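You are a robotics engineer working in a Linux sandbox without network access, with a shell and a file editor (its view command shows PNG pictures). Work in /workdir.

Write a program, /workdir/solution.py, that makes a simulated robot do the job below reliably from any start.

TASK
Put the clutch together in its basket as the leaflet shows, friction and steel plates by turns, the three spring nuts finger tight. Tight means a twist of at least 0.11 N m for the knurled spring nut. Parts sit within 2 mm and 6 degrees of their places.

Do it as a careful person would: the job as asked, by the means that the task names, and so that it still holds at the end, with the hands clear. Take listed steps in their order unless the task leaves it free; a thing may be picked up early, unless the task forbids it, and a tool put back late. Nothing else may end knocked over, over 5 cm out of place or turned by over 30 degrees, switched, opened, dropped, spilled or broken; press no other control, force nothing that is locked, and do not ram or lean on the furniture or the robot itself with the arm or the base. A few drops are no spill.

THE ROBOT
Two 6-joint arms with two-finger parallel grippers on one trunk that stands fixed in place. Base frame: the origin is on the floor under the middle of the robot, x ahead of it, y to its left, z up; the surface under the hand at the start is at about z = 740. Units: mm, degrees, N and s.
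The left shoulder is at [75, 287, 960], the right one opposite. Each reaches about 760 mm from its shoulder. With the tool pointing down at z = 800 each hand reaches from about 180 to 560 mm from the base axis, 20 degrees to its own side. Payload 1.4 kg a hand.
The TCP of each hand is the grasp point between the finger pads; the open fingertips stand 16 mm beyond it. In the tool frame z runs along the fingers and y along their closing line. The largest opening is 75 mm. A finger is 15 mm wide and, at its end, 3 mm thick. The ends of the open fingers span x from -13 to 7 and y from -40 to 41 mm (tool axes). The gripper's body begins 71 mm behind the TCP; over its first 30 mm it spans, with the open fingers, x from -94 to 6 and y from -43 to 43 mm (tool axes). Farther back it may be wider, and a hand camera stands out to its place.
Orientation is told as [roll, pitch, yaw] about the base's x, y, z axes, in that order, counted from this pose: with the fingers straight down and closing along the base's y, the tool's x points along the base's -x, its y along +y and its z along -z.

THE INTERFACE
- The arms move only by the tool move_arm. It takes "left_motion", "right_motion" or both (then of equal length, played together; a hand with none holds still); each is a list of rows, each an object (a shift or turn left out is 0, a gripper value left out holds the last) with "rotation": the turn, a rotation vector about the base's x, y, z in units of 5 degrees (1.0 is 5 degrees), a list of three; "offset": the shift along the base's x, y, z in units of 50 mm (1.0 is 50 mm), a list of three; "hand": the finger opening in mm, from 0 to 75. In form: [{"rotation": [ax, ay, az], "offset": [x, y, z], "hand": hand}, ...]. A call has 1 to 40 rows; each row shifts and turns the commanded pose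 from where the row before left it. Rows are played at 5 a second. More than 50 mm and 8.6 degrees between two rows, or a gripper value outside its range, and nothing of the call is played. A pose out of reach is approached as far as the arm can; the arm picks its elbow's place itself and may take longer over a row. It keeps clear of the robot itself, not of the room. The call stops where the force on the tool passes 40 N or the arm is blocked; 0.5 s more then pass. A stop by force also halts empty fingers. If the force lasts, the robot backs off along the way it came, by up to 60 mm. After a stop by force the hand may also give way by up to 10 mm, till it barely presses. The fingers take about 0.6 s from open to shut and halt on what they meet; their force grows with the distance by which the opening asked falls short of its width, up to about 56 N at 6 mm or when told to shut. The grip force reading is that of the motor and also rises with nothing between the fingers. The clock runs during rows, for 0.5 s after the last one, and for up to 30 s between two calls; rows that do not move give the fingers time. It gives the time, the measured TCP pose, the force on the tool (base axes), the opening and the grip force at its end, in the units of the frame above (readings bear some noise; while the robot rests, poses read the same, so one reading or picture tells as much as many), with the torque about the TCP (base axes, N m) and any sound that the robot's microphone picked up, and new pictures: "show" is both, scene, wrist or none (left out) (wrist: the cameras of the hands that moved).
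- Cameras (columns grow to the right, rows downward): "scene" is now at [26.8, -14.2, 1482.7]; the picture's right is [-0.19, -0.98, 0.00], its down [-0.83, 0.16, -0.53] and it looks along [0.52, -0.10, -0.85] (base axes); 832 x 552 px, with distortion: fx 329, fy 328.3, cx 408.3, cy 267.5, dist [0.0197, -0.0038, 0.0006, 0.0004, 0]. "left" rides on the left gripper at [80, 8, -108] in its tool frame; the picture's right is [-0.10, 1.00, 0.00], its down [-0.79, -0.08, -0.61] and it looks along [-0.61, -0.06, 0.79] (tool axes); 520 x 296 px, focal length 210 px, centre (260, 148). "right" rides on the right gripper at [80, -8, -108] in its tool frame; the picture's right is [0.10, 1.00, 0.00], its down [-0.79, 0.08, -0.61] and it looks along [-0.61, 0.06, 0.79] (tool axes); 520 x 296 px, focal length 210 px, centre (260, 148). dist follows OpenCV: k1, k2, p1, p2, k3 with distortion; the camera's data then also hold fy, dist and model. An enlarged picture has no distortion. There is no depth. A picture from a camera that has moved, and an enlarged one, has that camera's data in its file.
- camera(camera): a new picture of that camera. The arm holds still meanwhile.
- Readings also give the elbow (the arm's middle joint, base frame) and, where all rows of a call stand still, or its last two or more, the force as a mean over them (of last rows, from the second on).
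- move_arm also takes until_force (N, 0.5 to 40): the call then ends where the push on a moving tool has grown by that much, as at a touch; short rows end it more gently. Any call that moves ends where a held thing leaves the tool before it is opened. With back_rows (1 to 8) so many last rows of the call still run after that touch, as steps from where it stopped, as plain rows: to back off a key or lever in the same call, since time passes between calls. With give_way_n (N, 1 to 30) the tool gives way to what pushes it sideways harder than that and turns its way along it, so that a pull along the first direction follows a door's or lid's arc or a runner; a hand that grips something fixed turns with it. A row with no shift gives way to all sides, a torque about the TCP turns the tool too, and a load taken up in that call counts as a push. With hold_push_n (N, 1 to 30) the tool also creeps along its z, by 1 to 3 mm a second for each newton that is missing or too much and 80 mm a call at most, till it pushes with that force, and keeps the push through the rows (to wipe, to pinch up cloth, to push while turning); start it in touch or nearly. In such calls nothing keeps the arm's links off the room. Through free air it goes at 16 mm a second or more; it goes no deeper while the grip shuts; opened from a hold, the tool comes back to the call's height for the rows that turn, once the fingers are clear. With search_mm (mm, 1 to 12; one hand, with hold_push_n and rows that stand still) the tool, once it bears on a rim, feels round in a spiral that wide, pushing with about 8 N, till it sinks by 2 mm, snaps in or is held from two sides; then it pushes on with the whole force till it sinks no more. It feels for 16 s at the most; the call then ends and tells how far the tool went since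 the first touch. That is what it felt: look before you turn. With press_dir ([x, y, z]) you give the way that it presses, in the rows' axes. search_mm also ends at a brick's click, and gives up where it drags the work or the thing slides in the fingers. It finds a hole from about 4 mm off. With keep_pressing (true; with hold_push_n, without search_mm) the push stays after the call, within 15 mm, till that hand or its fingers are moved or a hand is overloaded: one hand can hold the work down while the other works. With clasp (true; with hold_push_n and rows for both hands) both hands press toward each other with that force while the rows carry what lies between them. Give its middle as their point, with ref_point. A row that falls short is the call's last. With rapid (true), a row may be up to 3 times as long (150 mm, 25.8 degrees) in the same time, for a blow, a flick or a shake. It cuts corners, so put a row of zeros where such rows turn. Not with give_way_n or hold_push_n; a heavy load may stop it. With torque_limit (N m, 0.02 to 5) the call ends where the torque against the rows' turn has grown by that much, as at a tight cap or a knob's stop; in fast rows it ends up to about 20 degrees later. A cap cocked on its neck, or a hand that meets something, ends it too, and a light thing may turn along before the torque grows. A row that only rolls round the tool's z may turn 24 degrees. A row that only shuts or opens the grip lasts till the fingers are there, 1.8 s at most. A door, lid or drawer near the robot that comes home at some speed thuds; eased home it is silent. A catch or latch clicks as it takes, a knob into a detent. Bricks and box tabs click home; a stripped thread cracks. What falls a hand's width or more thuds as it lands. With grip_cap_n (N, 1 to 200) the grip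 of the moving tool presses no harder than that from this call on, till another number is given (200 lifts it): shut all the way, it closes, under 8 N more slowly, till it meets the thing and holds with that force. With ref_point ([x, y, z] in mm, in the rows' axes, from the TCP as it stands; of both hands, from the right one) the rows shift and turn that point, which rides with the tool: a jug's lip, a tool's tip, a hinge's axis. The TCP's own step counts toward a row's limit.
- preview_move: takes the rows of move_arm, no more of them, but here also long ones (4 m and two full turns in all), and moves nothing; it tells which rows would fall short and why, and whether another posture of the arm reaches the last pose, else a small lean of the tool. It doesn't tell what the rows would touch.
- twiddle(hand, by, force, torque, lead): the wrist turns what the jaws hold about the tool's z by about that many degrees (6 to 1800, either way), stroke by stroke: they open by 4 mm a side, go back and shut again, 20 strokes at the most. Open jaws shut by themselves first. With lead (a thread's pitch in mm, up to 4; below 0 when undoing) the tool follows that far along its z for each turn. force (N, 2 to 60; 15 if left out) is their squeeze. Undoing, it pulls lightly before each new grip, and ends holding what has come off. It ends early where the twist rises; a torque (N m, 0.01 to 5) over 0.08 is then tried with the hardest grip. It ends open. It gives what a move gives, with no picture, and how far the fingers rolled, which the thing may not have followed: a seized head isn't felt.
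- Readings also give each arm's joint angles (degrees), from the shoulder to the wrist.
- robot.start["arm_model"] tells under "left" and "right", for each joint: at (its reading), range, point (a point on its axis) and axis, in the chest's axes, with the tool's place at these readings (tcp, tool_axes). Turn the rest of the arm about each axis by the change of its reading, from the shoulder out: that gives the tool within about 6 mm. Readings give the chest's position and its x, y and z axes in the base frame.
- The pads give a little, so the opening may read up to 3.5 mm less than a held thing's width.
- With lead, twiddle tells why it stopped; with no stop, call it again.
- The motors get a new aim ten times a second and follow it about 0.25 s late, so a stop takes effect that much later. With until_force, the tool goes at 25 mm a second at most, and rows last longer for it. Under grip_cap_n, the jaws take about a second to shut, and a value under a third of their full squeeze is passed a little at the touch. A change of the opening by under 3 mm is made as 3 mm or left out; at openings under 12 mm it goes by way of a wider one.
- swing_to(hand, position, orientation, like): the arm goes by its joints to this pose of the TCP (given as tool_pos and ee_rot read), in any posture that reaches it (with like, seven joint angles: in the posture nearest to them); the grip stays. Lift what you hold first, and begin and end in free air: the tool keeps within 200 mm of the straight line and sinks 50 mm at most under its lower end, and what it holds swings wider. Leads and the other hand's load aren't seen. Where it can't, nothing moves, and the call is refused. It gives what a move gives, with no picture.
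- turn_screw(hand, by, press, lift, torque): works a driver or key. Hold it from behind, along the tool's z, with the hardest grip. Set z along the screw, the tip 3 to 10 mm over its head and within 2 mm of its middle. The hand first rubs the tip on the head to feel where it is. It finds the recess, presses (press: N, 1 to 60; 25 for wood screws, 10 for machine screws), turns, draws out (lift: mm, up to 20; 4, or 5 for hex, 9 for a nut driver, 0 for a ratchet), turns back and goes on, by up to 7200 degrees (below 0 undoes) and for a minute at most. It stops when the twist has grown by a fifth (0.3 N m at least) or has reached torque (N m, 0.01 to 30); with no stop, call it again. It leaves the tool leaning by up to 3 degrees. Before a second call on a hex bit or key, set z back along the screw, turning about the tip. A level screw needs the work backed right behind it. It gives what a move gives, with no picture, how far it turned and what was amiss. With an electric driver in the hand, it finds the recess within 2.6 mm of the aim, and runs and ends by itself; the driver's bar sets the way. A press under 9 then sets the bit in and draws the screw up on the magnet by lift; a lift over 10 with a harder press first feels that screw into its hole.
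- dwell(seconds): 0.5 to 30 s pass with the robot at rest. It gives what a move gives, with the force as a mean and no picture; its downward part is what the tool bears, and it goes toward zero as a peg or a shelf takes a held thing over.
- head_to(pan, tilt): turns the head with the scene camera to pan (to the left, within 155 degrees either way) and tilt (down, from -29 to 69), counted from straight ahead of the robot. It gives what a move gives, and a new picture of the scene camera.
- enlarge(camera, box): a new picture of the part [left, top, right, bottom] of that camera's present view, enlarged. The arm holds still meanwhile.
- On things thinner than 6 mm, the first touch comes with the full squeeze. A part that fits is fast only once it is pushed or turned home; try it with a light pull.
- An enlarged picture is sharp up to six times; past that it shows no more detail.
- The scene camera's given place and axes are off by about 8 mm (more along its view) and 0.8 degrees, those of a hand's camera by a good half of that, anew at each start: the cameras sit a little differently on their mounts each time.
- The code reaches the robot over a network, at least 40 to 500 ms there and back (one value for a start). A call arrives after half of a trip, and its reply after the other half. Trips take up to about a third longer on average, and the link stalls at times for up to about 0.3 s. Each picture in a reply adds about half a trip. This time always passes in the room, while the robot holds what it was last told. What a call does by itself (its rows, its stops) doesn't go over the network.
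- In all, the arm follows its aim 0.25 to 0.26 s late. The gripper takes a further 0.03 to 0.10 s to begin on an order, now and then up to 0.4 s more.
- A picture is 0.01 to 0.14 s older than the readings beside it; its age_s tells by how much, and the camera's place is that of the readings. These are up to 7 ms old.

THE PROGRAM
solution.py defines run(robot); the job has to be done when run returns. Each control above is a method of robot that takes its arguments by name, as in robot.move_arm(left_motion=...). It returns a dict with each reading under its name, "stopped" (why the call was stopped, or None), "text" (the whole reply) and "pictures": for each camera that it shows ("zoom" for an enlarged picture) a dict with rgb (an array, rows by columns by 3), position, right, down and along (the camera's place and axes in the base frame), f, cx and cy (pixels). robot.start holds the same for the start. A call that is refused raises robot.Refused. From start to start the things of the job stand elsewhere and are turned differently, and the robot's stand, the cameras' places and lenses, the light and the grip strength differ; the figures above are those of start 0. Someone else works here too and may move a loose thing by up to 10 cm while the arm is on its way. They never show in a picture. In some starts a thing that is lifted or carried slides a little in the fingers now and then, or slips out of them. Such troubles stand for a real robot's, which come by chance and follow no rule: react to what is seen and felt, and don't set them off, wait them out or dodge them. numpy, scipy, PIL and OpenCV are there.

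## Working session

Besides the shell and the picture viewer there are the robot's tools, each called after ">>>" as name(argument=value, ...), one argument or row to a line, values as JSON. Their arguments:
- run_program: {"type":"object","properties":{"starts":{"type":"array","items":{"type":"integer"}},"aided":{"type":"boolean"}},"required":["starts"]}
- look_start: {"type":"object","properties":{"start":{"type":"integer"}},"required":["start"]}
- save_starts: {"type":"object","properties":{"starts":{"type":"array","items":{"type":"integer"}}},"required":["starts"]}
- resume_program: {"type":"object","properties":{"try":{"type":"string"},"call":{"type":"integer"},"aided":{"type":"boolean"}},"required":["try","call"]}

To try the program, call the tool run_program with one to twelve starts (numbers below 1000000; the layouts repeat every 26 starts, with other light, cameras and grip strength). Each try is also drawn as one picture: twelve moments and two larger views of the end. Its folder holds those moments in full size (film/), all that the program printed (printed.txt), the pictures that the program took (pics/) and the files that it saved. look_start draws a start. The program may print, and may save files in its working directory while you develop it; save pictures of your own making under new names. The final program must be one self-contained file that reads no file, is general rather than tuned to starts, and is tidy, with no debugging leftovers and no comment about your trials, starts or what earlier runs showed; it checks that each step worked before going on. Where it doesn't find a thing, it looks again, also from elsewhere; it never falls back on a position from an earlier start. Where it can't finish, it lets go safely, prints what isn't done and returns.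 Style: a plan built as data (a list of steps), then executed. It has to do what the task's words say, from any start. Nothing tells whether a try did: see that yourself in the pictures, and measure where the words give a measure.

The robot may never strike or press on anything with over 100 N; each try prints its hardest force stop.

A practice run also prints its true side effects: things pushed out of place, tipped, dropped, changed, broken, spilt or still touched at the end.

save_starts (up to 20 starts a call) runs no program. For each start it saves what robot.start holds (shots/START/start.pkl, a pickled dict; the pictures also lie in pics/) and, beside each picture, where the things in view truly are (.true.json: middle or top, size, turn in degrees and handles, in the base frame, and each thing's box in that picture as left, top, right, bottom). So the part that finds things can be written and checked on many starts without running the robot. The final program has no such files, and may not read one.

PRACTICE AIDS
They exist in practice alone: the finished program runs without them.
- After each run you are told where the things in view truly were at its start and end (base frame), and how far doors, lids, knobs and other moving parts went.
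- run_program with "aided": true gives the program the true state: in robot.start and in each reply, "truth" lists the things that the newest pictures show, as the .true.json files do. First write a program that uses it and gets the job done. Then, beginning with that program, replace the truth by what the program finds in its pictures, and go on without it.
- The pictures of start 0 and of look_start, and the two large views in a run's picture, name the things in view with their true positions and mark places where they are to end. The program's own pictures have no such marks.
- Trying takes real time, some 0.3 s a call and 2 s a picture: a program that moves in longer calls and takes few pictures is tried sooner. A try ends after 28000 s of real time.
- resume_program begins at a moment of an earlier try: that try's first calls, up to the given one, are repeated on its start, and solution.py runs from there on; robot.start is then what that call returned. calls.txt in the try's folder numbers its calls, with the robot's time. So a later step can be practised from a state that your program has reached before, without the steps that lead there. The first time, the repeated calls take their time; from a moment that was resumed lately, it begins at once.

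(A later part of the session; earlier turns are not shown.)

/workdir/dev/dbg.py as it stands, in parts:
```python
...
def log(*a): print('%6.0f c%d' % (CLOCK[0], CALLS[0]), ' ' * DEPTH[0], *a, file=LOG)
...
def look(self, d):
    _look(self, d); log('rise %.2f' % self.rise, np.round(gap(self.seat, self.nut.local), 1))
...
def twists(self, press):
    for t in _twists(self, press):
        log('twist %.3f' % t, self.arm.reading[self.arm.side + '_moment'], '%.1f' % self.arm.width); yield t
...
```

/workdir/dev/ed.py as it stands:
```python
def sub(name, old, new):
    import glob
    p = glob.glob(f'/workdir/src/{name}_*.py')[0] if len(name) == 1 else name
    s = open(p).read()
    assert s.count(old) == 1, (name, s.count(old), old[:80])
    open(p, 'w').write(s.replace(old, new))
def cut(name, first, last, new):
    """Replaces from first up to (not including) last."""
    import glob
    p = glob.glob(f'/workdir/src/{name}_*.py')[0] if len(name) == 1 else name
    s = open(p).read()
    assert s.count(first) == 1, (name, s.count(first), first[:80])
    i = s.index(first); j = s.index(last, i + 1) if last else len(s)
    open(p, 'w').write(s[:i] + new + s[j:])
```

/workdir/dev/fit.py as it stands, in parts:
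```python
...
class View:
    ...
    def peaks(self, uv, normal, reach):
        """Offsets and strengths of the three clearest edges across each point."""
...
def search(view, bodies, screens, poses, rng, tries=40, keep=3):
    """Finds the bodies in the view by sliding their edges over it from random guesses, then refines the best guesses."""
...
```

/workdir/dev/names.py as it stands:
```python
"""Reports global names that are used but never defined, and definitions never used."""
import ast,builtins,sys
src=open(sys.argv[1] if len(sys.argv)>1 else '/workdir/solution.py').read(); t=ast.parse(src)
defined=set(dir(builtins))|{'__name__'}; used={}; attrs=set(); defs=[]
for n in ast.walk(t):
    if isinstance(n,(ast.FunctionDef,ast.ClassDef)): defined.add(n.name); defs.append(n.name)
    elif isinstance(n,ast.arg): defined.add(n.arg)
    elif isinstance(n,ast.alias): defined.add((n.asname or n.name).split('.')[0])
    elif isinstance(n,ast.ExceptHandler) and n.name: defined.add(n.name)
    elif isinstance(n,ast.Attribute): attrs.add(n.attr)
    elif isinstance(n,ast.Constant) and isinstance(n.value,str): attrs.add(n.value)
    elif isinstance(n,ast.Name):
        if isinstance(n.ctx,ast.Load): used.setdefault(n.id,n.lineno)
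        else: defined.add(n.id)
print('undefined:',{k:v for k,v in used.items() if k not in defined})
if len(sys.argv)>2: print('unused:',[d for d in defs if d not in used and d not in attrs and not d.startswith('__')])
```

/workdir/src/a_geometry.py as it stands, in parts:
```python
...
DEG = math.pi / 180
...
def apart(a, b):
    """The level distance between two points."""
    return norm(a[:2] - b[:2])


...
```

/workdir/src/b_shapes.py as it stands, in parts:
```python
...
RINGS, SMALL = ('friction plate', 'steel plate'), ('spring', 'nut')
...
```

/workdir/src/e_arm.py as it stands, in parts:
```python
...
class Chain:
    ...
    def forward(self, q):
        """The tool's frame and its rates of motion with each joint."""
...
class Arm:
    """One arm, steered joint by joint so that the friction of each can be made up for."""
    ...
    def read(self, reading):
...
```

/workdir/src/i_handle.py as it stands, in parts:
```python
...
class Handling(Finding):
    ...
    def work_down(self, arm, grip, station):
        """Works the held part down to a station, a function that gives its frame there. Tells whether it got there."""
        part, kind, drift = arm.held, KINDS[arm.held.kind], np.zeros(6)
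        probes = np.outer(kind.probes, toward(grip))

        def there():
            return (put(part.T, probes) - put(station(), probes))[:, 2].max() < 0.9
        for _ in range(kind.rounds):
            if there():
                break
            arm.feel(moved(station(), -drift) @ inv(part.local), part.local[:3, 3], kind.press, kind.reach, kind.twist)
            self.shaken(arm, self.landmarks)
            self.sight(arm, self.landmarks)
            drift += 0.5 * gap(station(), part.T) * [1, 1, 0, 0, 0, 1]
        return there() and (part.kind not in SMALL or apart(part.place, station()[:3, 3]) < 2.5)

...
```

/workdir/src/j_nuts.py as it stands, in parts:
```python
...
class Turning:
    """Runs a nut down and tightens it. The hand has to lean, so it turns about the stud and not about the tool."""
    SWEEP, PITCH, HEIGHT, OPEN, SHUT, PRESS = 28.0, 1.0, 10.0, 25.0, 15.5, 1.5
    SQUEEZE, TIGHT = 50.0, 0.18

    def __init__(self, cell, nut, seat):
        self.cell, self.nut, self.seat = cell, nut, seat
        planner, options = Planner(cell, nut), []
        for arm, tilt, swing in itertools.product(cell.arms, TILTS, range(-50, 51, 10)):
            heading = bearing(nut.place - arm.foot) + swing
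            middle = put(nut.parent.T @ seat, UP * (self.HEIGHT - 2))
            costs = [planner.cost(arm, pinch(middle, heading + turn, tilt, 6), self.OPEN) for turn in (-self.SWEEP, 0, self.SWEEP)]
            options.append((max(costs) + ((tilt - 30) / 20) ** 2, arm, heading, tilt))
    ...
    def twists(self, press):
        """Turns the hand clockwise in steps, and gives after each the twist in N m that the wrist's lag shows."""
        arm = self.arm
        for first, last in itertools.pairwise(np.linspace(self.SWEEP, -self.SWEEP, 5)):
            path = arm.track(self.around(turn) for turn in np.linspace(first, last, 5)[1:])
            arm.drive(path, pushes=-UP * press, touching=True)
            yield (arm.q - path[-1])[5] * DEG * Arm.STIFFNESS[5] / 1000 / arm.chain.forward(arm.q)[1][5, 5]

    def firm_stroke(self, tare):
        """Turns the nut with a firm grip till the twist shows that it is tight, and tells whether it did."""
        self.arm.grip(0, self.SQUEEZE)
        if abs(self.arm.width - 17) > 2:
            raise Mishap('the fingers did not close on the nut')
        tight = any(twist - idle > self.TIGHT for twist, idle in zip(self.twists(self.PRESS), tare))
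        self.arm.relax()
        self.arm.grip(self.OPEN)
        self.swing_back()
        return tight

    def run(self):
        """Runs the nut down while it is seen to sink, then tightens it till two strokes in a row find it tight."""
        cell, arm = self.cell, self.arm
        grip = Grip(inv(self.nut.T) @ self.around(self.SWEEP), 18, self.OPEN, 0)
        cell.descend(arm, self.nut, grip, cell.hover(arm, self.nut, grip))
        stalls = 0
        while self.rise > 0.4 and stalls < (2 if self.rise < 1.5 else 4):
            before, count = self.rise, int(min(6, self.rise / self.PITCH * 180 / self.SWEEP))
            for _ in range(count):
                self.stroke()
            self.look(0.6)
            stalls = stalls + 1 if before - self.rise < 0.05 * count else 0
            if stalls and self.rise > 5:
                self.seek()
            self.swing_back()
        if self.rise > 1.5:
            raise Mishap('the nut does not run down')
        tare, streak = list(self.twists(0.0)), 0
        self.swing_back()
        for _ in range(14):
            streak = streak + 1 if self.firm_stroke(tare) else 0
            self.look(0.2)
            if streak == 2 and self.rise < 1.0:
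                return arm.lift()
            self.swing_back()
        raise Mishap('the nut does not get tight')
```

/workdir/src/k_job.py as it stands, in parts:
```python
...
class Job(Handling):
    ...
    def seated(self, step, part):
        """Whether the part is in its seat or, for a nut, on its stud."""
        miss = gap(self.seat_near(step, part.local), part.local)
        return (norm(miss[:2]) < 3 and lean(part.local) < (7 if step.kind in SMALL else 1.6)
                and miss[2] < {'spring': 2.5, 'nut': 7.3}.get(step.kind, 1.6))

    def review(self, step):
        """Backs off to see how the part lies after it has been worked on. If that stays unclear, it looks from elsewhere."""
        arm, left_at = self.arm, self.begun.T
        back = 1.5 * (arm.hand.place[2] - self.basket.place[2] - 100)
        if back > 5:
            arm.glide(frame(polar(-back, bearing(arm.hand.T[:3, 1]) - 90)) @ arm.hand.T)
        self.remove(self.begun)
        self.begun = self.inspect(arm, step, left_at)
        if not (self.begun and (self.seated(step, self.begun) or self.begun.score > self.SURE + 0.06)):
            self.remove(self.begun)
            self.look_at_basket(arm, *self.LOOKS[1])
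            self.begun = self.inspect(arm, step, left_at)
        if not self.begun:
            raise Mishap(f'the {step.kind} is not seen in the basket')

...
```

```bash
cd /workdir && cat dev/dbg.py dev/v3.py dev/mk.sh; python dev/v3.py 032 | cut -c1-220 | head -60
```

```text
# ---- development hooks
import pickle, time, os, traceback, re
from PIL import Image
np.set_printoptions(precision=2, suppress=True, linewidth=200)
LOG = open('log.txt', 'w', buffering=1)
CLOCK, CALLS, COUNT, DEPTH = [0.0], [0], [0], [0]
def log(*a): print('%6.0f c%d' % (CLOCK[0], CALLS[0]), ' ' * DEPTH[0], *a, file=LOG)
def name_of(l): return getattr(l, 'kind', 'fingers')
def pose_of(T): return '(%.1f %.1f %.1f | %.1f lean %.1f)' % (*T[:3, 3], yaw_of(T), lean(T))
def brief(x):
    if isinstance(x, Arm): return x.side
    if isinstance(x, Link): return name_of(x) + pose_of(x.T)
    if isinstance(x, Move): return 'Move(%.1f %s %s tilt %.0f open %.0f gc %.1f)' % (x.cost, brief(x.part), x.arm.side, 180 - lean(x.grip.frame), x.grip.opening, x.grip.cost)
    if isinstance(x, Step): return x.title
    if isinstance(x, Grip): return 'grip'
    if isinstance(x, np.ndarray): return pose_of(x) if x.shape == (4, 4) else str(x) if x.size < 7 else 'arr'
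    if isinstance(x, (list, tuple)): return '[' + ' '.join(brief(y) for y in x[:4]) + ']'
    if isinstance(x, float): return '%.2f' % x
    if x is None or isinstance(x, (bool, int, str, np.bool_)): return str(x)
    return '.'
def traced(cls, *names):
    for name in names:
        def make(f, name):
            def g(self, *a, **k):
                log(name, *[brief(x) for x in a]); DEPTH[0] += 1
                try: r = f(self, *a, **k)
                except Exception as e:
                    log('!!', name, type(e).__name__, e); raise
                finally: DEPTH[0] -= 1
                if r is not None: log(name, '->', brief(r))
                return r
            g.__name__, g.__qualname__, g.__module__ = f.__name__, f.__qualname__, 'sol'
            return g
        setattr(cls, name, make(getattr(cls, name), name))
def overlay(fit, scale=1):
    im = (255 * (fit.view.rgb / 255.) ** 0.65).astype('u1')
    if scale != 1: im = cv2.resize(im, None, fx=scale, fy=scale, interpolation=cv2.INTER_CUBIC)
    for i in fit.seen:
        for u, v in np.round((fit.project(i)[1] + .5) * scale - .5).astype(int):
            if 0 <= u < im.shape[1] and 0 <= v < im.shape[0]: im[v:v + scale, u:u + scale] = [(0, 255, 255), (255, 0, 255), (0, 255, 0), (255, 0, 0)][i % 4]
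    return im[::-1, ::-1] if fit.view.camera.parent.shape else im
_fit, _rate, RATING = Cell.fit, Finding.rate, [False]
def fit_logged(self, view, links):
    t = time.process_time()
    fit = _fit(self, view, links)
    if RATING[0]: return fit
    COUNT[0] += 1
    Image.fromarray(overlay(fit, 2 if fit.view.rgb.shape[1] <= 520 else 1)).save('f%03d.jpg' % COUNT[0], quality=85)
    log('fit', COUNT[0], 'z %.1f' % norm(fit.z), '%.1fs' % (time.process_time() - t),
        *['%s %.2f n%d %s' % (name_of(fit.links[i]), fit.scores[fit.links[i]], len(fit.seen[i][0]), np.round(fit.basis[i] @ fit.z, 1)) for i in fit.seen])
    return fit
Cell.fit = fit_logged
def rate(self, view, guess):
    RATING[0] = True
    try: return _rate(self, view, guess)
    finally: RATING[0] = False
Finding.rate = rate
_best = Finding.best
def best(self, view, guesses, *a):
    t = time.process_time(); r = _best(self, view, guesses, *a)
    log('best of', len(guesses), r[1].kind, '%.2f' % r[0], pose_of(r[2]), '%.1fs' % (time.process_time() - t)); return r
Finding.best = best
class Spy:
    def __init__(s, robot): s.robot, s.start, s.Refused = robot, robot.start, robot.Refused
    def __getattr__(s, name):
        def call(**k):
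            CALLS[0] += 1
            try: r = getattr(s.robot, name)(**k)
            except s.Refused as e:
                log('REFUSED', name, str(e)[:200]); raise
            CLOCK[0] = r.get('clock', CLOCK[0])
            if r.get('stopped'): log('STOPPED', r['stopped'])
            for line in r['text'].split('\n'):
                if not re.match(r'(clock|left_|right_|chest|head pan|stops so|stopped|.* joints allow|.*times; it has|picture|zoom)', line): log('SOUND', line[:200])
            return r
        return call
NAMES = {'clutch hub': 'hub', 'friction plate': 'friction plate', 'steel clutch plate': 'steel plate', 'pressure plate': 'pressure plate',
         'clutch spring': 'spring', 'knurled spring nut': 'nut', 'clutch basket': 'basket'}
def register():
    import sys, types
    m = types.ModuleType('sol'); m.__dict__.update(globals()); sys.modules['sol'] = m
    for c in list(globals().values()):
        if isinstance(c, type) and c.__module__ == __name__: c.__module__ = 'sol'
def save_state(cell, name):
    register()
    robot, todo, cell.robot, cell.todo = cell.robot, cell.todo, None, len(cell.todo)
    readings = [a.reading for a in cell.arms]
    for a in cell.arms: a.robot, a.reading = None, {k: v for k, v in a.reading.items() if k != 'pictures'}
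    for p in cell.parts: p.shape = None
    begun = cell.begun
    if begun not in cell.parts: cell.begun = None
    pickle.dump((cell, CALLS[0], COUNT[0]), open(name, 'wb'))
    cell.robot, cell.todo, cell.begun = robot, todo, begun
    for a, r in zip(cell.arms, readings): a.robot, a.reading = robot, r
    for p in cell.parts: p.shape = SHAPES[p.kind]
def load_state(robot, name):
    register(); cell, CALLS[0], COUNT[0] = pickle.load(open(name, 'rb'))
    cell.robot, cell.todo = robot, PLAN[len(PLAN) - cell.todo:]
    for a in cell.arms: a.robot = robot
    for p in cell.parts: p.shape = SHAPES[p.kind]
    return cell
_carry = Job.carry_out
def carry_out(self, step):
    log('=====', step.title)
    try: save_state(self, 'c%04d.pkl' % CALLS[0])
    except Exception: log(traceback.format_exc())
    return _carry(self, step)
Job.carry_out = carry_out
_take_stock = Job.take_stock
def take_stock(self, step):
    _take_stock(self, step)
    for p in self.loose(): log('STOCK', brief(p), '%.2f' % p.score)
Job.take_stock = take_stock
_feel = Arm.feel
def feel(self, goal, pivot, *a):
    log('feel', np.round(gap(self.hand.T, goal), 1), a); _feel(self, goal, pivot, *a)
Arm.feel = feel
RES = open('res.txt', 'w', buffering=1)
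_play = Arm.play
def play(self, commands, widths, **k):
    q0 = self.q
    try: _play(self, commands, widths, **k)
    finally:
        c = np.array(commands)
        print(CALLS[0], self.side[0], len(c), *np.round(np.r_[self.q, self.q - c[-1], self.q - q0, self.bias, c[:, 2].min(), np.abs(np.diff(np.vstack([q0, c]), axis=0)).max()], 2), file=RES)
Arm.play = play
_grip = Arm.grip
def grip(self, *a):
    _grip(self, *a); log('grip', a, '%.1f' % self.width, self.reading[self.side + '_gripper_force'])
Arm.grip = grip
_align = Handling.align
def align(self, arm, link, goal, *a):
    try: _align(self, arm, link, goal, *a)
    finally: log('aligned', name_of(link), np.round(gap(goal(), link.T), 1))
Handling.align = align
_work = Handling.work_down
def work_down(self, arm, grip, station):
    r = _work(self, arm, grip, station); log('worked', r, np.round(gap(station(), arm.held.T), 1), 'in hand', np.round(gap(inv(grip.frame), arm.held.local), 1)); return r
Handling.work_down = work_down
_review = Job.review
def review(self, step):
    _review(self, step); log('LIES', np.round(gap(self.seat_near(step, self.begun.local), self.begun.local), 1), '%.2f' % self.begun.score)
Job.review = review
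_look = Turning.look
def look(self, d):
    _look(self, d); log('rise %.2f' % self.rise, np.round(gap(self.seat, self.nut.local), 1))
Turning.look = look
_twists = Turning.twists
def twists(self, press):
    for t in _twists(self, press):
        log('twist %.3f' % t, self.arm.reading[self.arm.side + '_moment'], '%.1f' % self.arm.width); yield t
Turning.twists = twists
traced(Handling, 'take', 'set_in', 'let_go', 'lay_down', 'clear', 'rub')
traced(Finding, 'survey', 'find_basket')
traced(Job, 'take_stock', 'relay', 'inspect', 'start_thread')
traced(Turning, 'run', 'firm_stroke', 'seek')
_anchor = Arm.anchor
def anchor(self):
    T = self.told(); _anchor(self); d = gap(T, self.told())
    print('A', CALLS[0], self.side[0], *np.round(d, 1), file=ANC)
    if norm(d[:3]) > 5: log('anchor jump', np.round(d, 1))
ANC = open('anchor.txt', 'w', buffering=1)
Arm.anchor = anchor
_run = run
def run(robot):
    try: _run(Spy(robot))
    except BaseException: log(traceback.format_exc()); raise
    finally: log('END cpu %.0f' % time.process_time())
def resume(robot, name):
    job = load_state(Spy(robot), name)
    while job.todo and job.carry_out(job.todo[0]):
        print(f'Done: {job.todo.pop(0).title}')
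    return job
import glob,re,sys
for r in sorted(glob.glob(f'/workdir/runs/{sys.argv[1]}_start*')):
    for seg in open(r+'/log.txt').read().split('===== screw')[1:]:
        tare=[];out=[];k=0
        for l in seg.split('\n'):
            if 'grip (0, ' in l: out.append('|');k=0
            m=re.search(r'twist (\S+) \[(\S+), (\S+), (\S+)\] (\S+)',l)
            if m:
                t,x,y,z,w=map(float,m.groups())
                if w>22: tare.append((t,z))
                else: out.append('%d/%d'%(100*(t-tare[k][0]),100*(z-tare[k][1])));k+=1
        if tare: print(r[-8:].split('t')[-1],'tare',' '.join('%d/%d'%(100*t,100*z) for t,z in tare),' '.join(out[-16:]))
#!/bin/bash
# mk.sh extra.py ... : builds solution.py from src modules plus extra files
cd /workdir; cat src/[a-z]_*.py "$@" > solution.py; python -m py_compile solution.py; python dev/names.py
10 tare -1/13 0/10 7/9 -3/11 | 9/7 15/13 10/16 20/13 | 20/17
10 tare -5/12 1/11 4/10 0/7 | 16/8 20/9 | 32/14
10 tare 3/17 0/5 -2/14 3/10 | 23/6 | 35/15
11 tare 2/13 0/11 1/10 2/12 | 14/-5 21/9 | 17/4 21/11
11 tare 5/9 5/14 2/6 3/8 | 10/12 14/9 8/14 23/34 | 10/6 17/24 20/18
11 tare 0/7 4/7 0/14 1/11 | 19/18 | 15/19 18/17
12 tare 2/11 10/10 5/14 5/11 | 22/11 | 24/10
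12 tare 2/11 5/7 4/11 6/3 | 25/15 | 35/22
12 tare 0/6 -1/8 -2/8 1/13 | 24/20 | 35/24
26 tare -1/6 -1/4 2/7 5/8 | 22/15 | 23/15
26 tare -3/8 4/9 -1/7 -2/8 9/3 1/-3 2/3 4/6 | 6/3 -1/-3 9/1 10/0 | 6/6 4/7 16/7 19/14 | 25/21
26 tare 0/5 0/5 4/7 1/6 5/6 6/8 -1/-1 1/4 | 4/-1 2/8 -2/0 4/5 | 1/5 7/18 13/16 23/20 | 30/27
27 tare 11/12 16/9 17/9 9/3 | -1/10 1/11 -3/4 19/15 | 16/19 17/19 15/15 32/21
27 tare 3/8 4/7 1/15 9/9 | 18/14 | 15/23 26/23
27 tare -2/15 0/13 -1/13 2/5 -1/4 4/-4 -5/0 | 7/-1 2/-1 1/-4 4/9 | 12/0 12/7 14/6 24/32 | 10/3 35/14
28 tare 6/5 0/9 0/11 5/12 | 8/14 18/22 | 20/15
28 tare -4/13 2/5 0/15 0/10 | 25/15 | 33/12
28 tare -2/9 1/6 -2/5 -1/14 | 11/5 14/13 28/33 | 35/39
29 tare 0/8 4/9 1/15 6/7 4/-6 -2/-2 | 2/0 1/2 3/-3 4/4 | 14/8 0/6 11/4 11/10 | 23/23 | 23/15
29 tare 0/12 -1/7 1/8 -2/9 7/0 10/0 8/3 5/-5 | 1/-3 9/7 4/2 4/4 | 11/0 10/1 6/8 18/4 | 21/6
29 tare -2/13 0/9 -3/10 5/8 | 10/9 17/13 28/24 | 27/19
30 tare -2/14 0/4 -5/-2 -4/11 | 1/-5 -1/10 3/10 3/0 | 2/-4 -1/0 14/13 15/3 | 19/1 | 19/7
30 tare -4/10 4/13 2/13 5/15 | 12/0 6/0 3/-7 4/-4 | 18/-1 | 11/0 1/1 3/4 5/6 | 18/17 | 22/15
30 tare -1/12 -9/12 -2/5 -2/11 | 5/3 7/-3 4/6 1/5 | 1/-3 9/-3 1/8 3/0 | 1/5 16/9 18/13 | 21/23
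32 tare 2/9 2/3 4/9 6/4 | 13/9 13/29 12/15 14/24 | 27/19 | 37/31
32 tare -3/5 4/11 6/15 4/7 | 14/-2 5/2 6/1 15/7 | 18/8 | 27/19
32 tare 5/9 1/5 7/4 4/13 | 17/12 26/26 | 43/48
7 tare 3/6 1/14 2/11 6/8 | 26/17 | 25/18
7 tare 7/13 6/12 7/12 11/12 | 23/10 | 28/10
7 tare 1/11 -1/13 0/12 4/7 | 31/23 | 37/29
8 tare 5/7 3/15 9/14 10/7 | 15/7 21/2 | 22/20
8 tare 5/13 7/11 11/11 12/8 | -2/0 1/8 4/3 -2/8 | 19/10 | 17/9 26/17
8 tare -3/10 0/3 4/6 3/12 | 19/10 | 19/10
9 tare 0/16 0/16 5/13 3/12 | 11/6 25/4 | 16/17 27/11
9 tare 4/10 0/12 3/6 5/7 -3/7 -4/0 | 1/1 0/4 -6/-3 -4/3 | 2/6 5/5 4/9 7/15 | 21/20 | 21/18
```

```bash
cd /workdir && ls runs | tail -15; awk '/===== screw on nut 2/,/===== screw on nut 3/' runs/032_start7/log.txt | grep -n -A14 'start_thread' | cut -c1-200 | head -40; cat src/d_vision.py
```

```text
030_start11
031_start11
032_start10
032_start11
032_start12
032_start26
032_start27
032_start28
032_start29
032_start30
032_start32
032_start7
032_start8
032_start9
033_start9
29:  1109 c685  start_thread left
30-  1111 c686  let_go left hub(607.8 4.8 784.9 | 0.0 lean 0.4)
31-  1115 c688   grip (22.1,) 22.6 0.1
32-  1118 c690  inspect left screw on nut 2 (596.2 24.9 833.3 | -0.0 lean 0.0)
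33-  1118 c691   fit 294 z 6.5 0.3s basket 0.51 n184 [ -8.  -13.6  -6.    2.   -0.5  -1. ] hub 0.30 n21 [ -7.3 -13.3  -4.8   2.   -0.4  -1. ]
34-  1118 c692   best of 4 nut 0.52 (602.2 25.6 846.4 | -3.0 lean 1.2) 0.6s
35-  1118 c692   fit 295 z 6.5 0.1s nut 0.52 n128 [ 5.7  7.  -0.  -1.4 -2.5  1.7]
36-  1118 c692  inspect -> nut(601.9 25.7 846.5 | -2.9 lean 1.5)
37-  1118 c692  LIES [ 3.3  1.  19.4 -0.4 -2.4 -0. ] 0.52
38-  1118 c692  run
39-  1127 c695   fit 296 z 2.8 0.2s nut 0.16 n127 [-0.5 -3.2 -1.2  0.5 -0.2 -0.8]
40-  1127 c695   fit 297 z 3.9 0.1s nut 0.49 n101 [ -1.4 -12.6  -6.9  -0.4   0.2   0.7]
41-  1129 c697   fit 298 z 3.4 0.2s nut 0.19 n127 [-0.  -3.6 -1.7  0.5  1.9 -0.6]
42-  1129 c697   fit 299 z 2.6 0.1s nut 0.57 n127 [-0.2 -6.6  2.9  2.1  0.   0. ]
43-  1133 c702   fit 300 z 2.6 0.1s nut 0.58 n127 [-1.3 -1.7 -0.7  0.1 -0.2 -0.1]

# ------------------------------------------------------------------------------------------------------------ vision

def told_frame(picture):
    u, _, v = np.linalg.svd(np.c_[picture['right'], picture['down'], picture['along']])
    return frame(picture['position'], u @ v)


def tint(rgb, kind):
    """How surely each pixel has the red of a spring or the gold of a nut, from 0 to 1."""
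    r, g, b = np.moveaxis(rgb.astype('f4'), -1, 0)
    excess = r - np.maximum(g, b) if kind == 'spring' else g - b - 2 * np.maximum(r - 1.5 * g, 0) - np.maximum(g - r, 0)
    return np.clip((excess / (r + g + b + 12) - 0.17) / 0.16, 0, 1)


def direction(normal):
    """Which of eight directions each normal in the picture has."""
    return np.round(np.arctan2(normal[:, 1], normal[:, 0]) / math.pi * 8).astype(int) % 8


class View:
    """A picture without distortion, and the edges in it."""

    def __init__(self, rgb, f, centre, camera):
        self.rgb, self.f, self.centre, self.camera, self.maps = rgb, f, centre, camera, []
        self.image = cv2.GaussianBlur(np.sqrt(rgb.astype('f4') + 8) * 16, (0, 0), 0.9)

    def pixel(self, points):
        """Where points given in the camera's frame are shown."""
        return self.centre + self.f * points[..., :2] / np.maximum(points[..., 2:], 1)

    def shown(self, points):
        """Where points given in the base frame are shown."""
        return self.pixel(put(inv(self.camera.T), points))

    def hit(self, uv, height):
        """Where the ray through a pixel comes down to that height."""
        T = self.camera.T
        ray = T[:3, :3] @ np.r_[(uv - self.centre) / self.f, 1]
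        return T[:3, 3] + ray * (height - T[2, 3]) / min(ray[2], -0.01)

    def scale(self, point):
        """Pixels a mm at a point."""
        return self.f[0] / max(put(inv(self.camera.T), point)[2], 60)

    def normals(self, points, along):
        """Where edge points given in the camera's frame are shown, and the edges' normals there."""
        uv = self.pixel(points)
        return uv, unit((self.pixel(points + 0.1 * along) - uv)[:, ::-1] * [1, -1])

    def within(self, uv, margin):
        return ((uv > margin) & (uv < np.array(self.image.shape[1::-1]) - 1 - margin)).all(-1)

    def peaks(self, uv, normal, reach):
        """Offsets and strengths of the three clearest edges across each point."""
        s = np.arange(-reach - 2, reach + 3)
        total = 0
        for t in (-1.5, 0, 1.5):
            xy = ((uv + t * normal[:, ::-1] * [-1, 1])[:, None] + s[:, None] * normal[:, None]).astype('f4')
            total = total + cv2.remap(self.image, xy[..., 0], xy[..., 1], cv2.INTER_LINEAR, borderMode=cv2.BORDER_REPLICATE)
        slope = norm(total[:, 2:] - total[:, :-2], axis=2) / (6 * math.sqrt(3))
        a, b, c = slope[:, :-2], slope[:, 1:-1], slope[:, 2:]
        nearby = cv2.dilate(slope, np.ones((1, 9), 'u1'))[:, 1:-1]
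        strength = np.where((b >= a) & (b > c) & (b > 0.3 * nearby) & (b > 1), b, 0)
        offset = s[2:-2] + np.clip(0.5 * (a - c) / np.minimum(a - 2 * b + c, -1e-6), -1, 1)
        k = np.argsort(-strength, axis=1)[:, :3]
        return np.take_along_axis(offset, k, 1), np.take_along_axis(strength, k, 1)

    def edge_maps(self):
        """How clearly an edge runs through each place of the picture at half size, for eight directions."""
        if not self.maps:
            gx, gy = (cv2.Sobel(self.image, cv2.CV_32F, a, 1 - a) / 8 for a in (1, 0))
            xx, xy, yy = (gx * gx).mean(2), (gx * gy).mean(2), (gy * gy).mean(2)
            for i in range(8):
                c, s = math.cos(i * math.pi / 8), math.sin(i * math.pi / 8)
                g = np.maximum(c * c * xx + 2 * c * s * xy + s * s * yy, 0)
                m = cv2.GaussianBlur((g / (xx + yy + 1e-6)) ** 4 * g / (g + 6), (0, 0), 1.6)
                m = cv2.resize(m, None, fx=0.5, fy=0.5, interpolation=cv2.INTER_AREA)
                self.maps.append(m - 0.7 * cv2.blur(m, (15, 15)))
        return self.maps

    def slide(self, uv, normal, reach):
        """The mean edge score of these points for each shift within reach, and the shifts."""
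        r = int(reach / 2) + 1
        way = direction(normal)
        score = np.zeros((2 * r + 1, 2 * r + 1), 'f4')
        inside = self.within(uv, 0)
        for i, m in enumerate(self.edge_maps()):
            m = cv2.copyMakeBorder(m, r, r + 1, r, r + 1, cv2.BORDER_CONSTANT, value=0)
            for u, v in np.round(uv[(way == i) & inside] / 2 - 0.25).astype(int):
                score += m[v:v + 2 * r + 1, u:u + 2 * r + 1]
        steps = 2.0 * np.arange(-r, r + 1)
        return score / max(inside.sum(), 0.7 * len(uv), 1), np.stack(np.meshgrid(steps, steps), -1)


class RedView(View):
    """Only the red things of a view, as filled patches, at three pixels a mm or less near a point."""

    def __init__(self, view, point):
        shrink = min(1.0, 3 / view.scale(point))
        red = tint(cv2.resize(view.rgb, None, fx=shrink, fy=shrink, interpolation=cv2.INTER_AREA), 'spring')
        size = int(2.8 * shrink * view.scale(point)) * 2 + 1
        red = cv2.morphologyEx(red, cv2.MORPH_CLOSE, cv2.getStructuringElement(cv2.MORPH_ELLIPSE, (size, size)))
        super().__init__(np.dstack([200 * red ** 2] * 3), view.f * shrink, (view.centre + 0.5) * shrink - 0.5, view.camera)


class Fit:
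    """Lays the outlines of some bodies onto a view. They move with z, which the belief holds to be standard normal."""

    def __init__(self, view, bodies, screens=()):
        self.view, self.count = view, len(bodies)
        self.links = list(bodies) + [s for s in screens if s not in bodies]
        self.start, rates = zip(*[link.seen_from(view.camera) for link in self.links])
        cov = np.vstack(rates) @ view.camera.belief.cov @ np.vstack(rates[:self.count]).T
        spread, ways = np.linalg.eigh(cov[:6 * self.count])
        self.basis = (cov @ ways[:, spread > 1e-5] / np.sqrt(spread[spread > 1e-5])).reshape(len(self.links), 6, -1)
        self.z = np.zeros(self.basis.shape[2])
        self.seen, self.shares, self.scores, self.score = {}, {}, {}, 0.0

    def frame(self, i):
        return moved(self.start[i], self.basis[i] @ self.z)

    def select(self, most):
        """Picks about so many edge points of each body that nothing hides."""
        frames = [self.frame(i) for i in range(len(self.links))]
        backs = [inv(T) for T in frames]
        self.seen, self.shares = {}, {}
        for i, body in enumerate(self.links[:self.count]):
            points, along, outward = body.shape.outline(backs[i][:3, 3])
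            probes = put(frames[i], points + 0.35 * outward)
            inside = self.view.within(self.view.pixel(probes), 3) & (probes[:, 2] > 30)
            k = np.flatnonzero(inside)[::1 + inside.sum() // (2 * most)]
            if outward.any():
                k = k[~body.shape.hides(put(backs[i], probes[k]), backs[i][:3, 3])]
            facing = len(k)
            for link, back in zip(self.links, backs):
                if link is not body:
                    k = k[~link.shape.hides(put(back, probes[k]), back[:3, 3])]
            self.shares[body] = inside.mean() * len(k) / max(facing, 1)
            if len(k) >= 12:
                self.seen[i] = points[k], along[k]

    def project(self, i):
        """The edge points of a body in the camera's frame and in the picture, and their normals there."""
        T = self.frame(i)
        points = put(T, self.seen[i][0])
        return (points, *self.view.normals(points, self.seen[i][1] @ T[:3, :3].T))

    def rates(self, i, points, normal):
        """How many pixels the points go along normal as the body moves."""
        n = normal * self.view.f / points[:, 2:]
        pull = np.c_[n, -(n * points[:, :2]).sum(1) / points[:, 2]]
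        return np.c_[pull, np.cross(points - self.frame(i)[:3, 3], pull) * DEG]

    def match(self, i, sigma):
        """The information and the pull that the edges within about sigma pixels give, and how well each point matches."""
        points, uv, normal = self.project(i)
        offset, strength = self.view.peaks(uv, normal, int(2 * sigma + 2))
        weight = strength / (strength + 3) * np.exp(-offset ** 2 / (2 * sigma ** 2))
        best = np.arange(len(weight)), weight.argmax(1)
        J = self.rates(i, points, normal)
        weighted = J.T * weight[best] * 4 / (2 + sigma) ** 2
        return weighted @ J, weighted @ offset[best], weight[best]

    def refine(self, sigmas):
        for sigma in sigmas:
            H, g = np.eye(len(self.z)), -self.z
            for i in self.seen:
                information, pull = self.match(i, sigma)[:2]
                H, g = H + self.basis[i].T @ information @ self.basis[i], g + self.basis[i].T @ pull
            self.z = self.z + np.linalg.solve(H, g)

    def rate(self):
        matches = {self.links[i]: self.match(i, 0.9)[2] for i in self.seen}
        self.scores = {body: float(m.mean()) for body, m in matches.items()}
        self.score = float(np.concatenate(list(matches.values())).mean()) if matches else 0.0
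        return self.score

    def guesses(self, tries):
        """Random draws of z, each slid to where its outline meets most edges; the best first."""
        rng, found = np.random.default_rng(0), []
        for attempt in range(tries):
            fresh = attempt <= tries / 2
            around = 0 * self.z if fresh else max(found, key=lambda f: f[0])[1]
            points = {i: self.project(i)[0] for i in self.seen}
            drift = np.array([np.vstack([self.rates(i, p, np.tile(axis, (len(p), 1))) @ self.basis[i]
                                         for i, p in points.items()]).mean(0) for axis in np.eye(2)])
            spread = drift @ drift.T + 4 * np.eye(2)
            follow = drift.T @ inv(spread)
            z = rng.normal(size=len(self.z)) * (0 if attempt == 0 else 1.1 if fresh else 0.5)
            self.z = z = around + z - follow @ drift @ z
            uv, normal = (np.vstack(a) for a in zip(*[self.project(i)[1:] for i in self.seen]))
            thin = 1 + len(uv) // 350
            reach = min(130, 3.3 * math.sqrt(spread.diagonal().max())) if fresh else 12
            score, shift = self.view.slide(uv[::thin], normal[::thin], reach)
            whole = shift + drift @ z
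            score = score * (1 - 0.012 * ((whole @ inv(spread)) * whole).sum(-1))
            k = np.unravel_index(score.argmax(), score.shape)
            found.append((float(score[k]), z + follow @ shift[k]))
        return [z for _, z in sorted(found, key=lambda f: -f[0])]

    def swarm(self, size=3000, elite=60):
        """Breeds draws of z, on ever sharper edge maps, for their outline to meet edges. Gives the best distinct ones."""
        rng, self.z = np.random.default_rng(0), 0 * self.z
        self.select(80)
        edges = {i: self.project(i) for i in self.seen}
        if not edges:
            return []
        J = np.vstack([self.rates(i, points, normal) @ self.basis[i] for i, (points, _, normal) in edges.items()])
        draws, shown = rng.normal(size=(2 * size, len(self.z))), J.T @ J / len(J)
        for blur in (8, 6, 4, 3, 2, 1.5):
            maps, scores = np.array([cv2.GaussianBlur(m, (0, 0), blur / 3) for m in self.view.edge_maps()]), []
            for i, (points, _, normal) in edges.items():
                shift, turn = np.split((draws @ self.basis[i].T)[:, None], 2, axis=2)
                swing = np.cross(turn * DEG, points - self.start[i][:3, 3])
                uv = self.view.pixel(points + shift + swing + np.cross(turn * DEG, swing) / 2)
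                u, v = (np.clip(uv[..., c] / 2 + 0.25, 0, maps.shape[2 - c] - 1).astype(int) for c in (0, 1))
                scores.append(maps[direction(normal), v, u])
            best = draws[np.argsort(-np.hstack(scores).mean(1) * (1 - 0.01 * (draws ** 2).sum(1)))[:elite]]
            steps = rng.multivariate_normal(self.z, inv(4 * np.eye(len(shown)) + shown * len(shown) / blur ** 2), size)
            draws = np.vstack([best, np.repeat(best, size // elite, 0) + steps])
        distinct = []
        for z in best:
            distinct += [z] * all((z - other) @ shown @ (z - other) > 9 for other in distinct)
        return distinct[:4]

    def settle(self, z, rough):
        """Refines a guess; gives its merit, and what there is to keep of it."""
        self.z = z
        self.select(300)
        self.refine((3, 3, 2, 2) if rough else (2, 1.5))
        if rough:
            self.select(300)
        self.refine((1.5, 1.2, 1))
        return self.rate() - 0.001 * self.z @ self.z, self.z, self.seen, self.shares

    def search(self):
        """Finds the best z and its score, from 0 to 1. The less is known, the more guesses are tried."""
        self.select(250)
        if not self.seen:
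            return self
        play = max(norm(self.rates(i, *self.project(i)[::2]) @ self.basis[i], axis=1).mean() for i in self.seen)
        starts = [self.z] + (self.guesses(int(np.clip(2 * play, 6, 40)))[:1 if play < 4 else 3] if play > 1.5 else [])
        results = [self.settle(z, play > 3) for z in starts]
        if play > 5 and max(r[0] for r in results) < 0.45:
            results += [self.settle(z, False) for z in self.swarm()]
        _, self.z, self.seen, self.shares = max(results, key=lambda r: r[0])
        self.rate()
        return self

    def commit(self):
        """Hands what the picture tells to the belief."""
        sightings = []
        for i in self.seen:
            information, pull, _ = self.match(i, 1.0)
            (across, along, turn), ray = self.links[i].shape.VAGUENESS, np.r_[unit(self.frame(i)[:3, 3]), 0, 0, 0]
            soften = inv(np.eye(6) + information @ (np.diag([across] * 3 + [turn] * 3) ** 2 + along ** 2 * np.outer(ray, ray)))
            sightings.append((self.links[i], self.frame(i), soften @ information, soften @ pull))
        self.view.camera.belief.learn(self.view.camera, sightings)
```

```bash
cd /workdir && cat runs/032_start*/log.txt | grep -E ' fit [0-9]+ z' | awk '{for(i=1;i<=NF;i++) if($i=="z"){z=$(i+1); k=$(i+3)}; b=int(z); c[b]++} END{for(b in c) print b, c[b]}' | sort -n; grep -E ' fit [0-9]+ z ([6-9]|[0-9][0-9])\.' runs/032_start*/log.txt | cut -c10-170 | head -50
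```

```text
0 2147
1 1445
2 359
3 97
4 46
5 13
6 5
7 1
8 1
start10/log.txt:   507 c284   fit 137 z 6.1 0.2s basket 0.55 n226 [15.8  9.5  2.6 -0.5  1.  -0.5] hub 0.56 n151 [16.   9.5  2.4 -0.6  1.  -0.4]
start7/log.txt:  1100 c679   fit 289 z 6.0 0.1s basket 0.56 n218 [-0.4 -4.2 -1.6  0.5  0.   0. ] hub 0.50 n18 [-0.4 -4.  -1.3  0.5 -0.1 -0. ]
start7/log.txt:  1118 c691   fit 294 z 6.5 0.3s basket 0.51 n184 [ -8.  -13.6  -6.    2.   -0.5  -1. ] hub 0.30 n21 [ -7.3 -13.3  -4.8   2.   -0.4  -1. ]
start7/log.txt:  1118 c692   fit 295 z 6.5 0.1s nut 0.52 n128 [ 5.7  7.  -0.  -1.4 -2.5  1.7]
start8/log.txt:   225 c176   fit 82 z 6.2 0.1s friction plate 0.29 n190 [ 2.5 10.3 -2.1 -0.1  0.7 -0.7]
start8/log.txt:   472 c374   fit 170 z 8.3 0.1s basket 0.25 n123 [ 0.1 -7.5 -2.5  0.3  0.6  0.9] hub 0.32 n108 [-0.8 -7.4 -2.4  0.1  0.6  1. ]
start9/log.txt:   533 c360   fit 169 z 7.2 0.2s basket 0.58 n145 [-6.6  5.6  3.9 -0.4 -0.4 -0.1] hub 0.49 n189 [-6.5  5.6  3.6 -0.4 -0.2  0. ]
```

```bash
cd /workdir && grep -B12 -A8 'fit 289 z' runs/032_start7/log.txt | cut -c1-190; echo; grep -B4 -A4 'fit 137 z' runs/032_start10/log.txt | cut -c1-190; echo; grep -B4 -A4 'fit 169 z' runs/032_start9/log.txt | cut -c1-190
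```

```text
  1082 c660   fit 281 z 0.3 0.1s nut 0.57 n126 [-0.1  0.1  0.2  0.   0.   0. ]
  1086 c665   fit 282 z 0.8 0.1s nut 0.55 n126 [ 0.3 -0.2 -0.5  0.1  0.  -0. ]
  1086 c665   aligned fingers [-0.9  1.4  0.3 -0.1  0.7 -0.2]
  1088 c666   grip (0,) 16.6 50.2
  1090 c668   fit 283 z 0.8 0.1s nut 0.70 n90 [ 0.2  0.5  0.4 -0.2  0.1  0.2]
  1090 c668  take -> True
  1090 c668  set_in left grip [. .]
  1094 c671   fit 284 z 0.3 0.1s nut 0.67 n90 [-0.   0.   0.1 -0.1 -0.  -0.1]
  1094 c672   fit 285 z 1.7 0.2s basket 0.62 n179 [-1.6  1.   0.5 -0.1 -0.2  0. ] hub 0.43 n29 [-1.9  1.   0.2 -0.1  0.1 -0.1]
  1097 c674   fit 286 z 0.6 0.1s nut 0.62 n90 [ 0.   0.  -0.1 -0.1  0.   0. ]
  1097 c675   fit 287 z 3.1 0.1s basket 0.57 n158 [ 0.7  3.   0.8 -0.2  0.1  0.1]
  1100 c678   fit 288 z 0.2 0.1s nut 0.68 n90 [-0.  -0.  -0.  -0.  -0.  -0.1]
  1100 c679   fit 289 z 6.0 0.1s basket 0.56 n218 [-0.4 -4.2 -1.6  0.5  0.   0. ] hub 0.50 n18 [-0.4 -4.  -1.3  0.5 -0.1 -0. ]
  1101 c681   fit 290 z 0.4 0.1s nut 0.59 n90 [-0.   0.  -0.  -0.1  0.  -0. ]
  1101 c682   fit 291 z 0.4 0.1s basket 0.56 n161 [-0.  -0.1  0.   0.   0.  -0.1] hub 0.48 n16 [-0.  -0.1  0.  -0.  -0.  -0.1]
  1101 c682   aligned nut [ 0.5 -0.3  1.1 -0.3 -0.5 -0.1]
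  1101 c682   feel [-0.4  0.2 -6.4  0.3  0.5  0.1] (1.2, 2.2, 0.0)
  1109 c684   fit 292 z 1.2 0.1s nut 0.65 n90 [ 0.   0.  -0.1 -0.4  0.   0.1]
  1109 c685   fit 293 z 0.3 0.2s basket 0.57 n162 [ 0.4  0.   0.3  0.  -0.   0. ]
  1109 c685   worked True [-0.6  0.5 -0.  -0.1 -0.4 -0. ] in hand [-0.8  0.2  0.9 -0.7 -0.8  0.3]
  1109 c685  start_thread left

   500 c280  set_in right grip [. .]
   507 c283   fit 134 z 2.1 0.0s steel plate 0.24 n249 [-0.2 -0.1  0.3  0.   0.2  0.4]
   507 c283   fit 135 z 0.5 0.1s steel plate 0.60 n249 [-0.1  1.1 -0.2 -1.3  0.2  1.2]
   507 c284   fit 136 z 3.3 0.2s basket 0.14 n233 [-3.7 -0.2  2.7  0.2 -0.6 -1. ] hub 0.17 n160 [-3.2 -0.2  3.   0.2 -0.6 -1. ]
   507 c284   fit 137 z 6.1 0.2s basket 0.55 n226 [15.8  9.5  2.6 -0.5  1.  -0.5] hub 0.56 n151 [16.   9.5  2.4 -0.6  1.  -0.4]
   511 c286   fit 138 z 1.2 0.0s steel plate 0.62 n222 [-0.   0.2 -0.1 -0.1  0.1  0.2]
   511 c287   fit 139 z 1.0 0.1s basket 0.54 n137 [ 0.6  0.5  0.3 -0.1  0.  -0.1] hub 0.46 n126 [ 0.6  0.5  0.3 -0.1  0.1 -0.1]
   518 c292   fit 140 z 0.3 0.0s steel plate 0.60 n220 [-0.   0.  -0.1 -0.  -0.   0. ]
   518 c293   fit 141 z 1.2 0.1s basket 0.55 n123 [ 0.8  0.3  0.1 -0.  -0.  -0. ] hub 0.50 n122 [ 0.8  0.3  0.1 -0.  -0.   0.1]

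   527 c356   fit 167 z 0.2 0.1s pressure plate 0.50 n312 [-0.   0.2 -0.1  0.1 -0.   0. ]
   527 c356  take -> True
   527 c356  set_in right grip [. . .]
   533 c359   fit 168 z 0.2 0.0s pressure plate 0.50 n312 [ 0. -0. -0. -0.  0. -0.]
   533 c360   fit 169 z 7.2 0.2s basket 0.58 n145 [-6.6  5.6  3.9 -0.4 -0.4 -0.1] hub 0.49 n189 [-6.5  5.6  3.6 -0.4 -0.2  0. ]
   536 c362   fit 170 z 0.2 0.0s pressure plate 0.48 n312 [-0. -0. -0. -0. -0. -0.]
   536 c363   fit 171 z 1.5 0.1s basket 0.61 n130 [ 1.4  0.7  0.1 -0.   0.2  0. ] hub 0.42 n72 [ 1.3  0.7  0.  -0.1  0.2  0. ]
   536 c363   aligned pressure plate [ 0.  -0.2 -1.5 -0.2 -0.1 -0. ]
   536 c363   feel [  0.1   0.2 -12.5   0.2   0.1   0. ] (1.2, 1.5, 2.0)
```

```bash
cd /workdir && PYTHONPATH=dev python - <<'E'
from ed import *
sub('j', "    SQUEEZE, TIGHT = 50.0, 0.18\n", "    SQUEEZE, TIGHT, FIRM = 50.0, 0.14, 0.2\n")
sub('j', '''        """Turns the hand clockwise in steps, and gives after each the twist in N m that the wrist's lag shows."""
''', '''        """Turns the hand clockwise in steps. Gives after each the twist in N m, from the wrist's lag and the torque reading."""
''')
sub('j', '''            yield (arm.q - path[-1])[5] * DEG * Arm.STIFFNESS[5] / 1000 / arm.chain.forward(arm.q)[1][5, 5]
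''', '''            lagging = (arm.q - path[-1])[5] * DEG * Arm.STIFFNESS[5] / 1000 / arm.chain.forward(arm.q)[1][5, 5]
            yield (lagging + arm.reading[arm.side + '_moment'][2]) / 2
''')
sub('j', '''        """Turns the nut with a firm grip till the twist shows that it is tight, and tells whether it did."""
''', '''        """Turns the nut with a firm grip till it resists well or the stroke ends, and gives the greatest twist."""
''')
sub('j', '''        tight = any(twist - idle > self.TIGHT for twist, idle in zip(self.twists(self.PRESS), tare))
''', '''        peak = 0.0
        for twist, idle in zip(self.twists(self.PRESS), tare):
            peak = max(peak, twist - idle)
            if peak > self.FIRM:
                break
''')
sub('j', "        return tight\n", "        return peak\n")
sub('j', '''then tightens it till two strokes in a row find it tight."""''', '''then tightens it till several strokes in a row find it tight."""''')
sub('j', "        tare, streak = list(self.twists(0.0)), 0\n", "        tare, peaks = list(self.twists(0.0)), [0.0]\n")
sub('j', '''            streak = streak + 1 if self.firm_stroke(tare) else 0
            self.look(0.2)
            if streak == 2 and self.rise < 1.0:
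''', '''            peaks.append(self.firm_stroke(tare))
            self.look(0.2)
            if self.rise < 1.0 and (min(peaks[-2:]) > self.FIRM or min(peaks[-4:]) > self.TIGHT):
''')
sub('j', "for _ in range(14):", "for _ in range(16):")
sub('i', "apart(part.place, station()[:3, 3]) < 2.5)", "apart(part.place, station()[:3, 3]) < 5)")
sub('k', "return (norm(miss[:2]) < 3 and lean", "return (norm(miss[:2]) < (4.5 if step.kind in SMALL else 3) and lean")
sub('k', "        if not (self.begun and (self.seated(step, self.begun) or self.begun.score > self.SURE + 0.06)):\n",
 "        sure = self.begun and step.kind not in SMALL and self.begun.score > self.SURE + 0.06\n        if not (sure or self.begun and self.seated(step, self.begun)):\n")
sub('dev/dbg.py', "log('twist %.3f' % t, self.arm.reading[self.arm.side + '_moment'], '%.1f' % self.arm.width); yield t",
 "log('twist %.3f' % t, self.arm.reading[self.arm.side + '_moment'], '%.1f' % self.arm.width, 'F', self.arm.reading[self.arm.side + '_contact_force'], 'r', (self.arm.hand.place - self.nut.place).round(1).tolist()); yield t")
E
grep -n "spring\|'nut'" src/b_shapes.py | head -30
```

```text
127:    """A spring. Its outline is that of the wire, which is wound closer at both ends; other things it hides as a tube."""
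149:    """A spring that is sought from afar, of which only the silhouette is fitted."""
244:    'spring': Coil([Round(7.5, 0, 20), Round(5.3, 0, 20, cut=True)]),
246:    'nut': Shape([Round(9, 0, 13), Round(3.5, 0, 13, cut=True)]),
248:RINGS, SMALL = ('friction plate', 'steel plate'), ('spring', 'nut')
263:    'spring': Kind(0.05, 15, ((90, 0), (76, 0), (69, 0)), (0,), 1.0, 1.5, 0.0, 4, 3),
264:    'nut': Kind(0.2, 15, ((90, 0), (84.7, 0)), (0,), 1.2, 2.2, 0.0, 4, 3),
```

```bash
cd /workdir && PYTHONPATH=dev python - <<'E'
from ed import *
sub('i', "return there() and (part.kind not in SMALL or apart(part.place, station()[:3, 3]) < 5)", "return there() and apart(part.place, station()[:3, 3]) < {'spring': 5, 'nut': 3}.get(part.kind, math.inf)")
E
cat > dev/v3.py <<'E'
import glob,re,sys,numpy as np
for r in sorted(glob.glob(f'/workdir/runs/{sys.argv[1]}_start*')):
    for seg in open(r+'/log.txt').read().split('===== screw')[1:]:
        tare=[];out=[];k=0
        for l in seg.split('\n'):
            if 'grip (0, ' in l: out.append('|');k=0
            if l.endswith(' run'): tare=[]
            m=re.search(r'twist (\S+) (\[.*?\]) (\S+) F (\[.*?\]) r (\[.*?\])',l)
            if m:
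                t,M,w,F,lev=map(eval,m.groups())
                v=np.array([2*t-M[2],M[2],M[2]+np.cross(lev,F)[2]/1000])
                if w>22 and len(tare)<4: tare.append(v)
                elif w<=22: out.append('%d/%d/%d'%tuple(100*(v-tare[k])));k+=1
        if tare: print(r[-8:].split('t')[-1],' '.join(out[-int(sys.argv[2]):]))
E
dev/mk.sh dev/dbg.py
```

```text
undefined: {}
```

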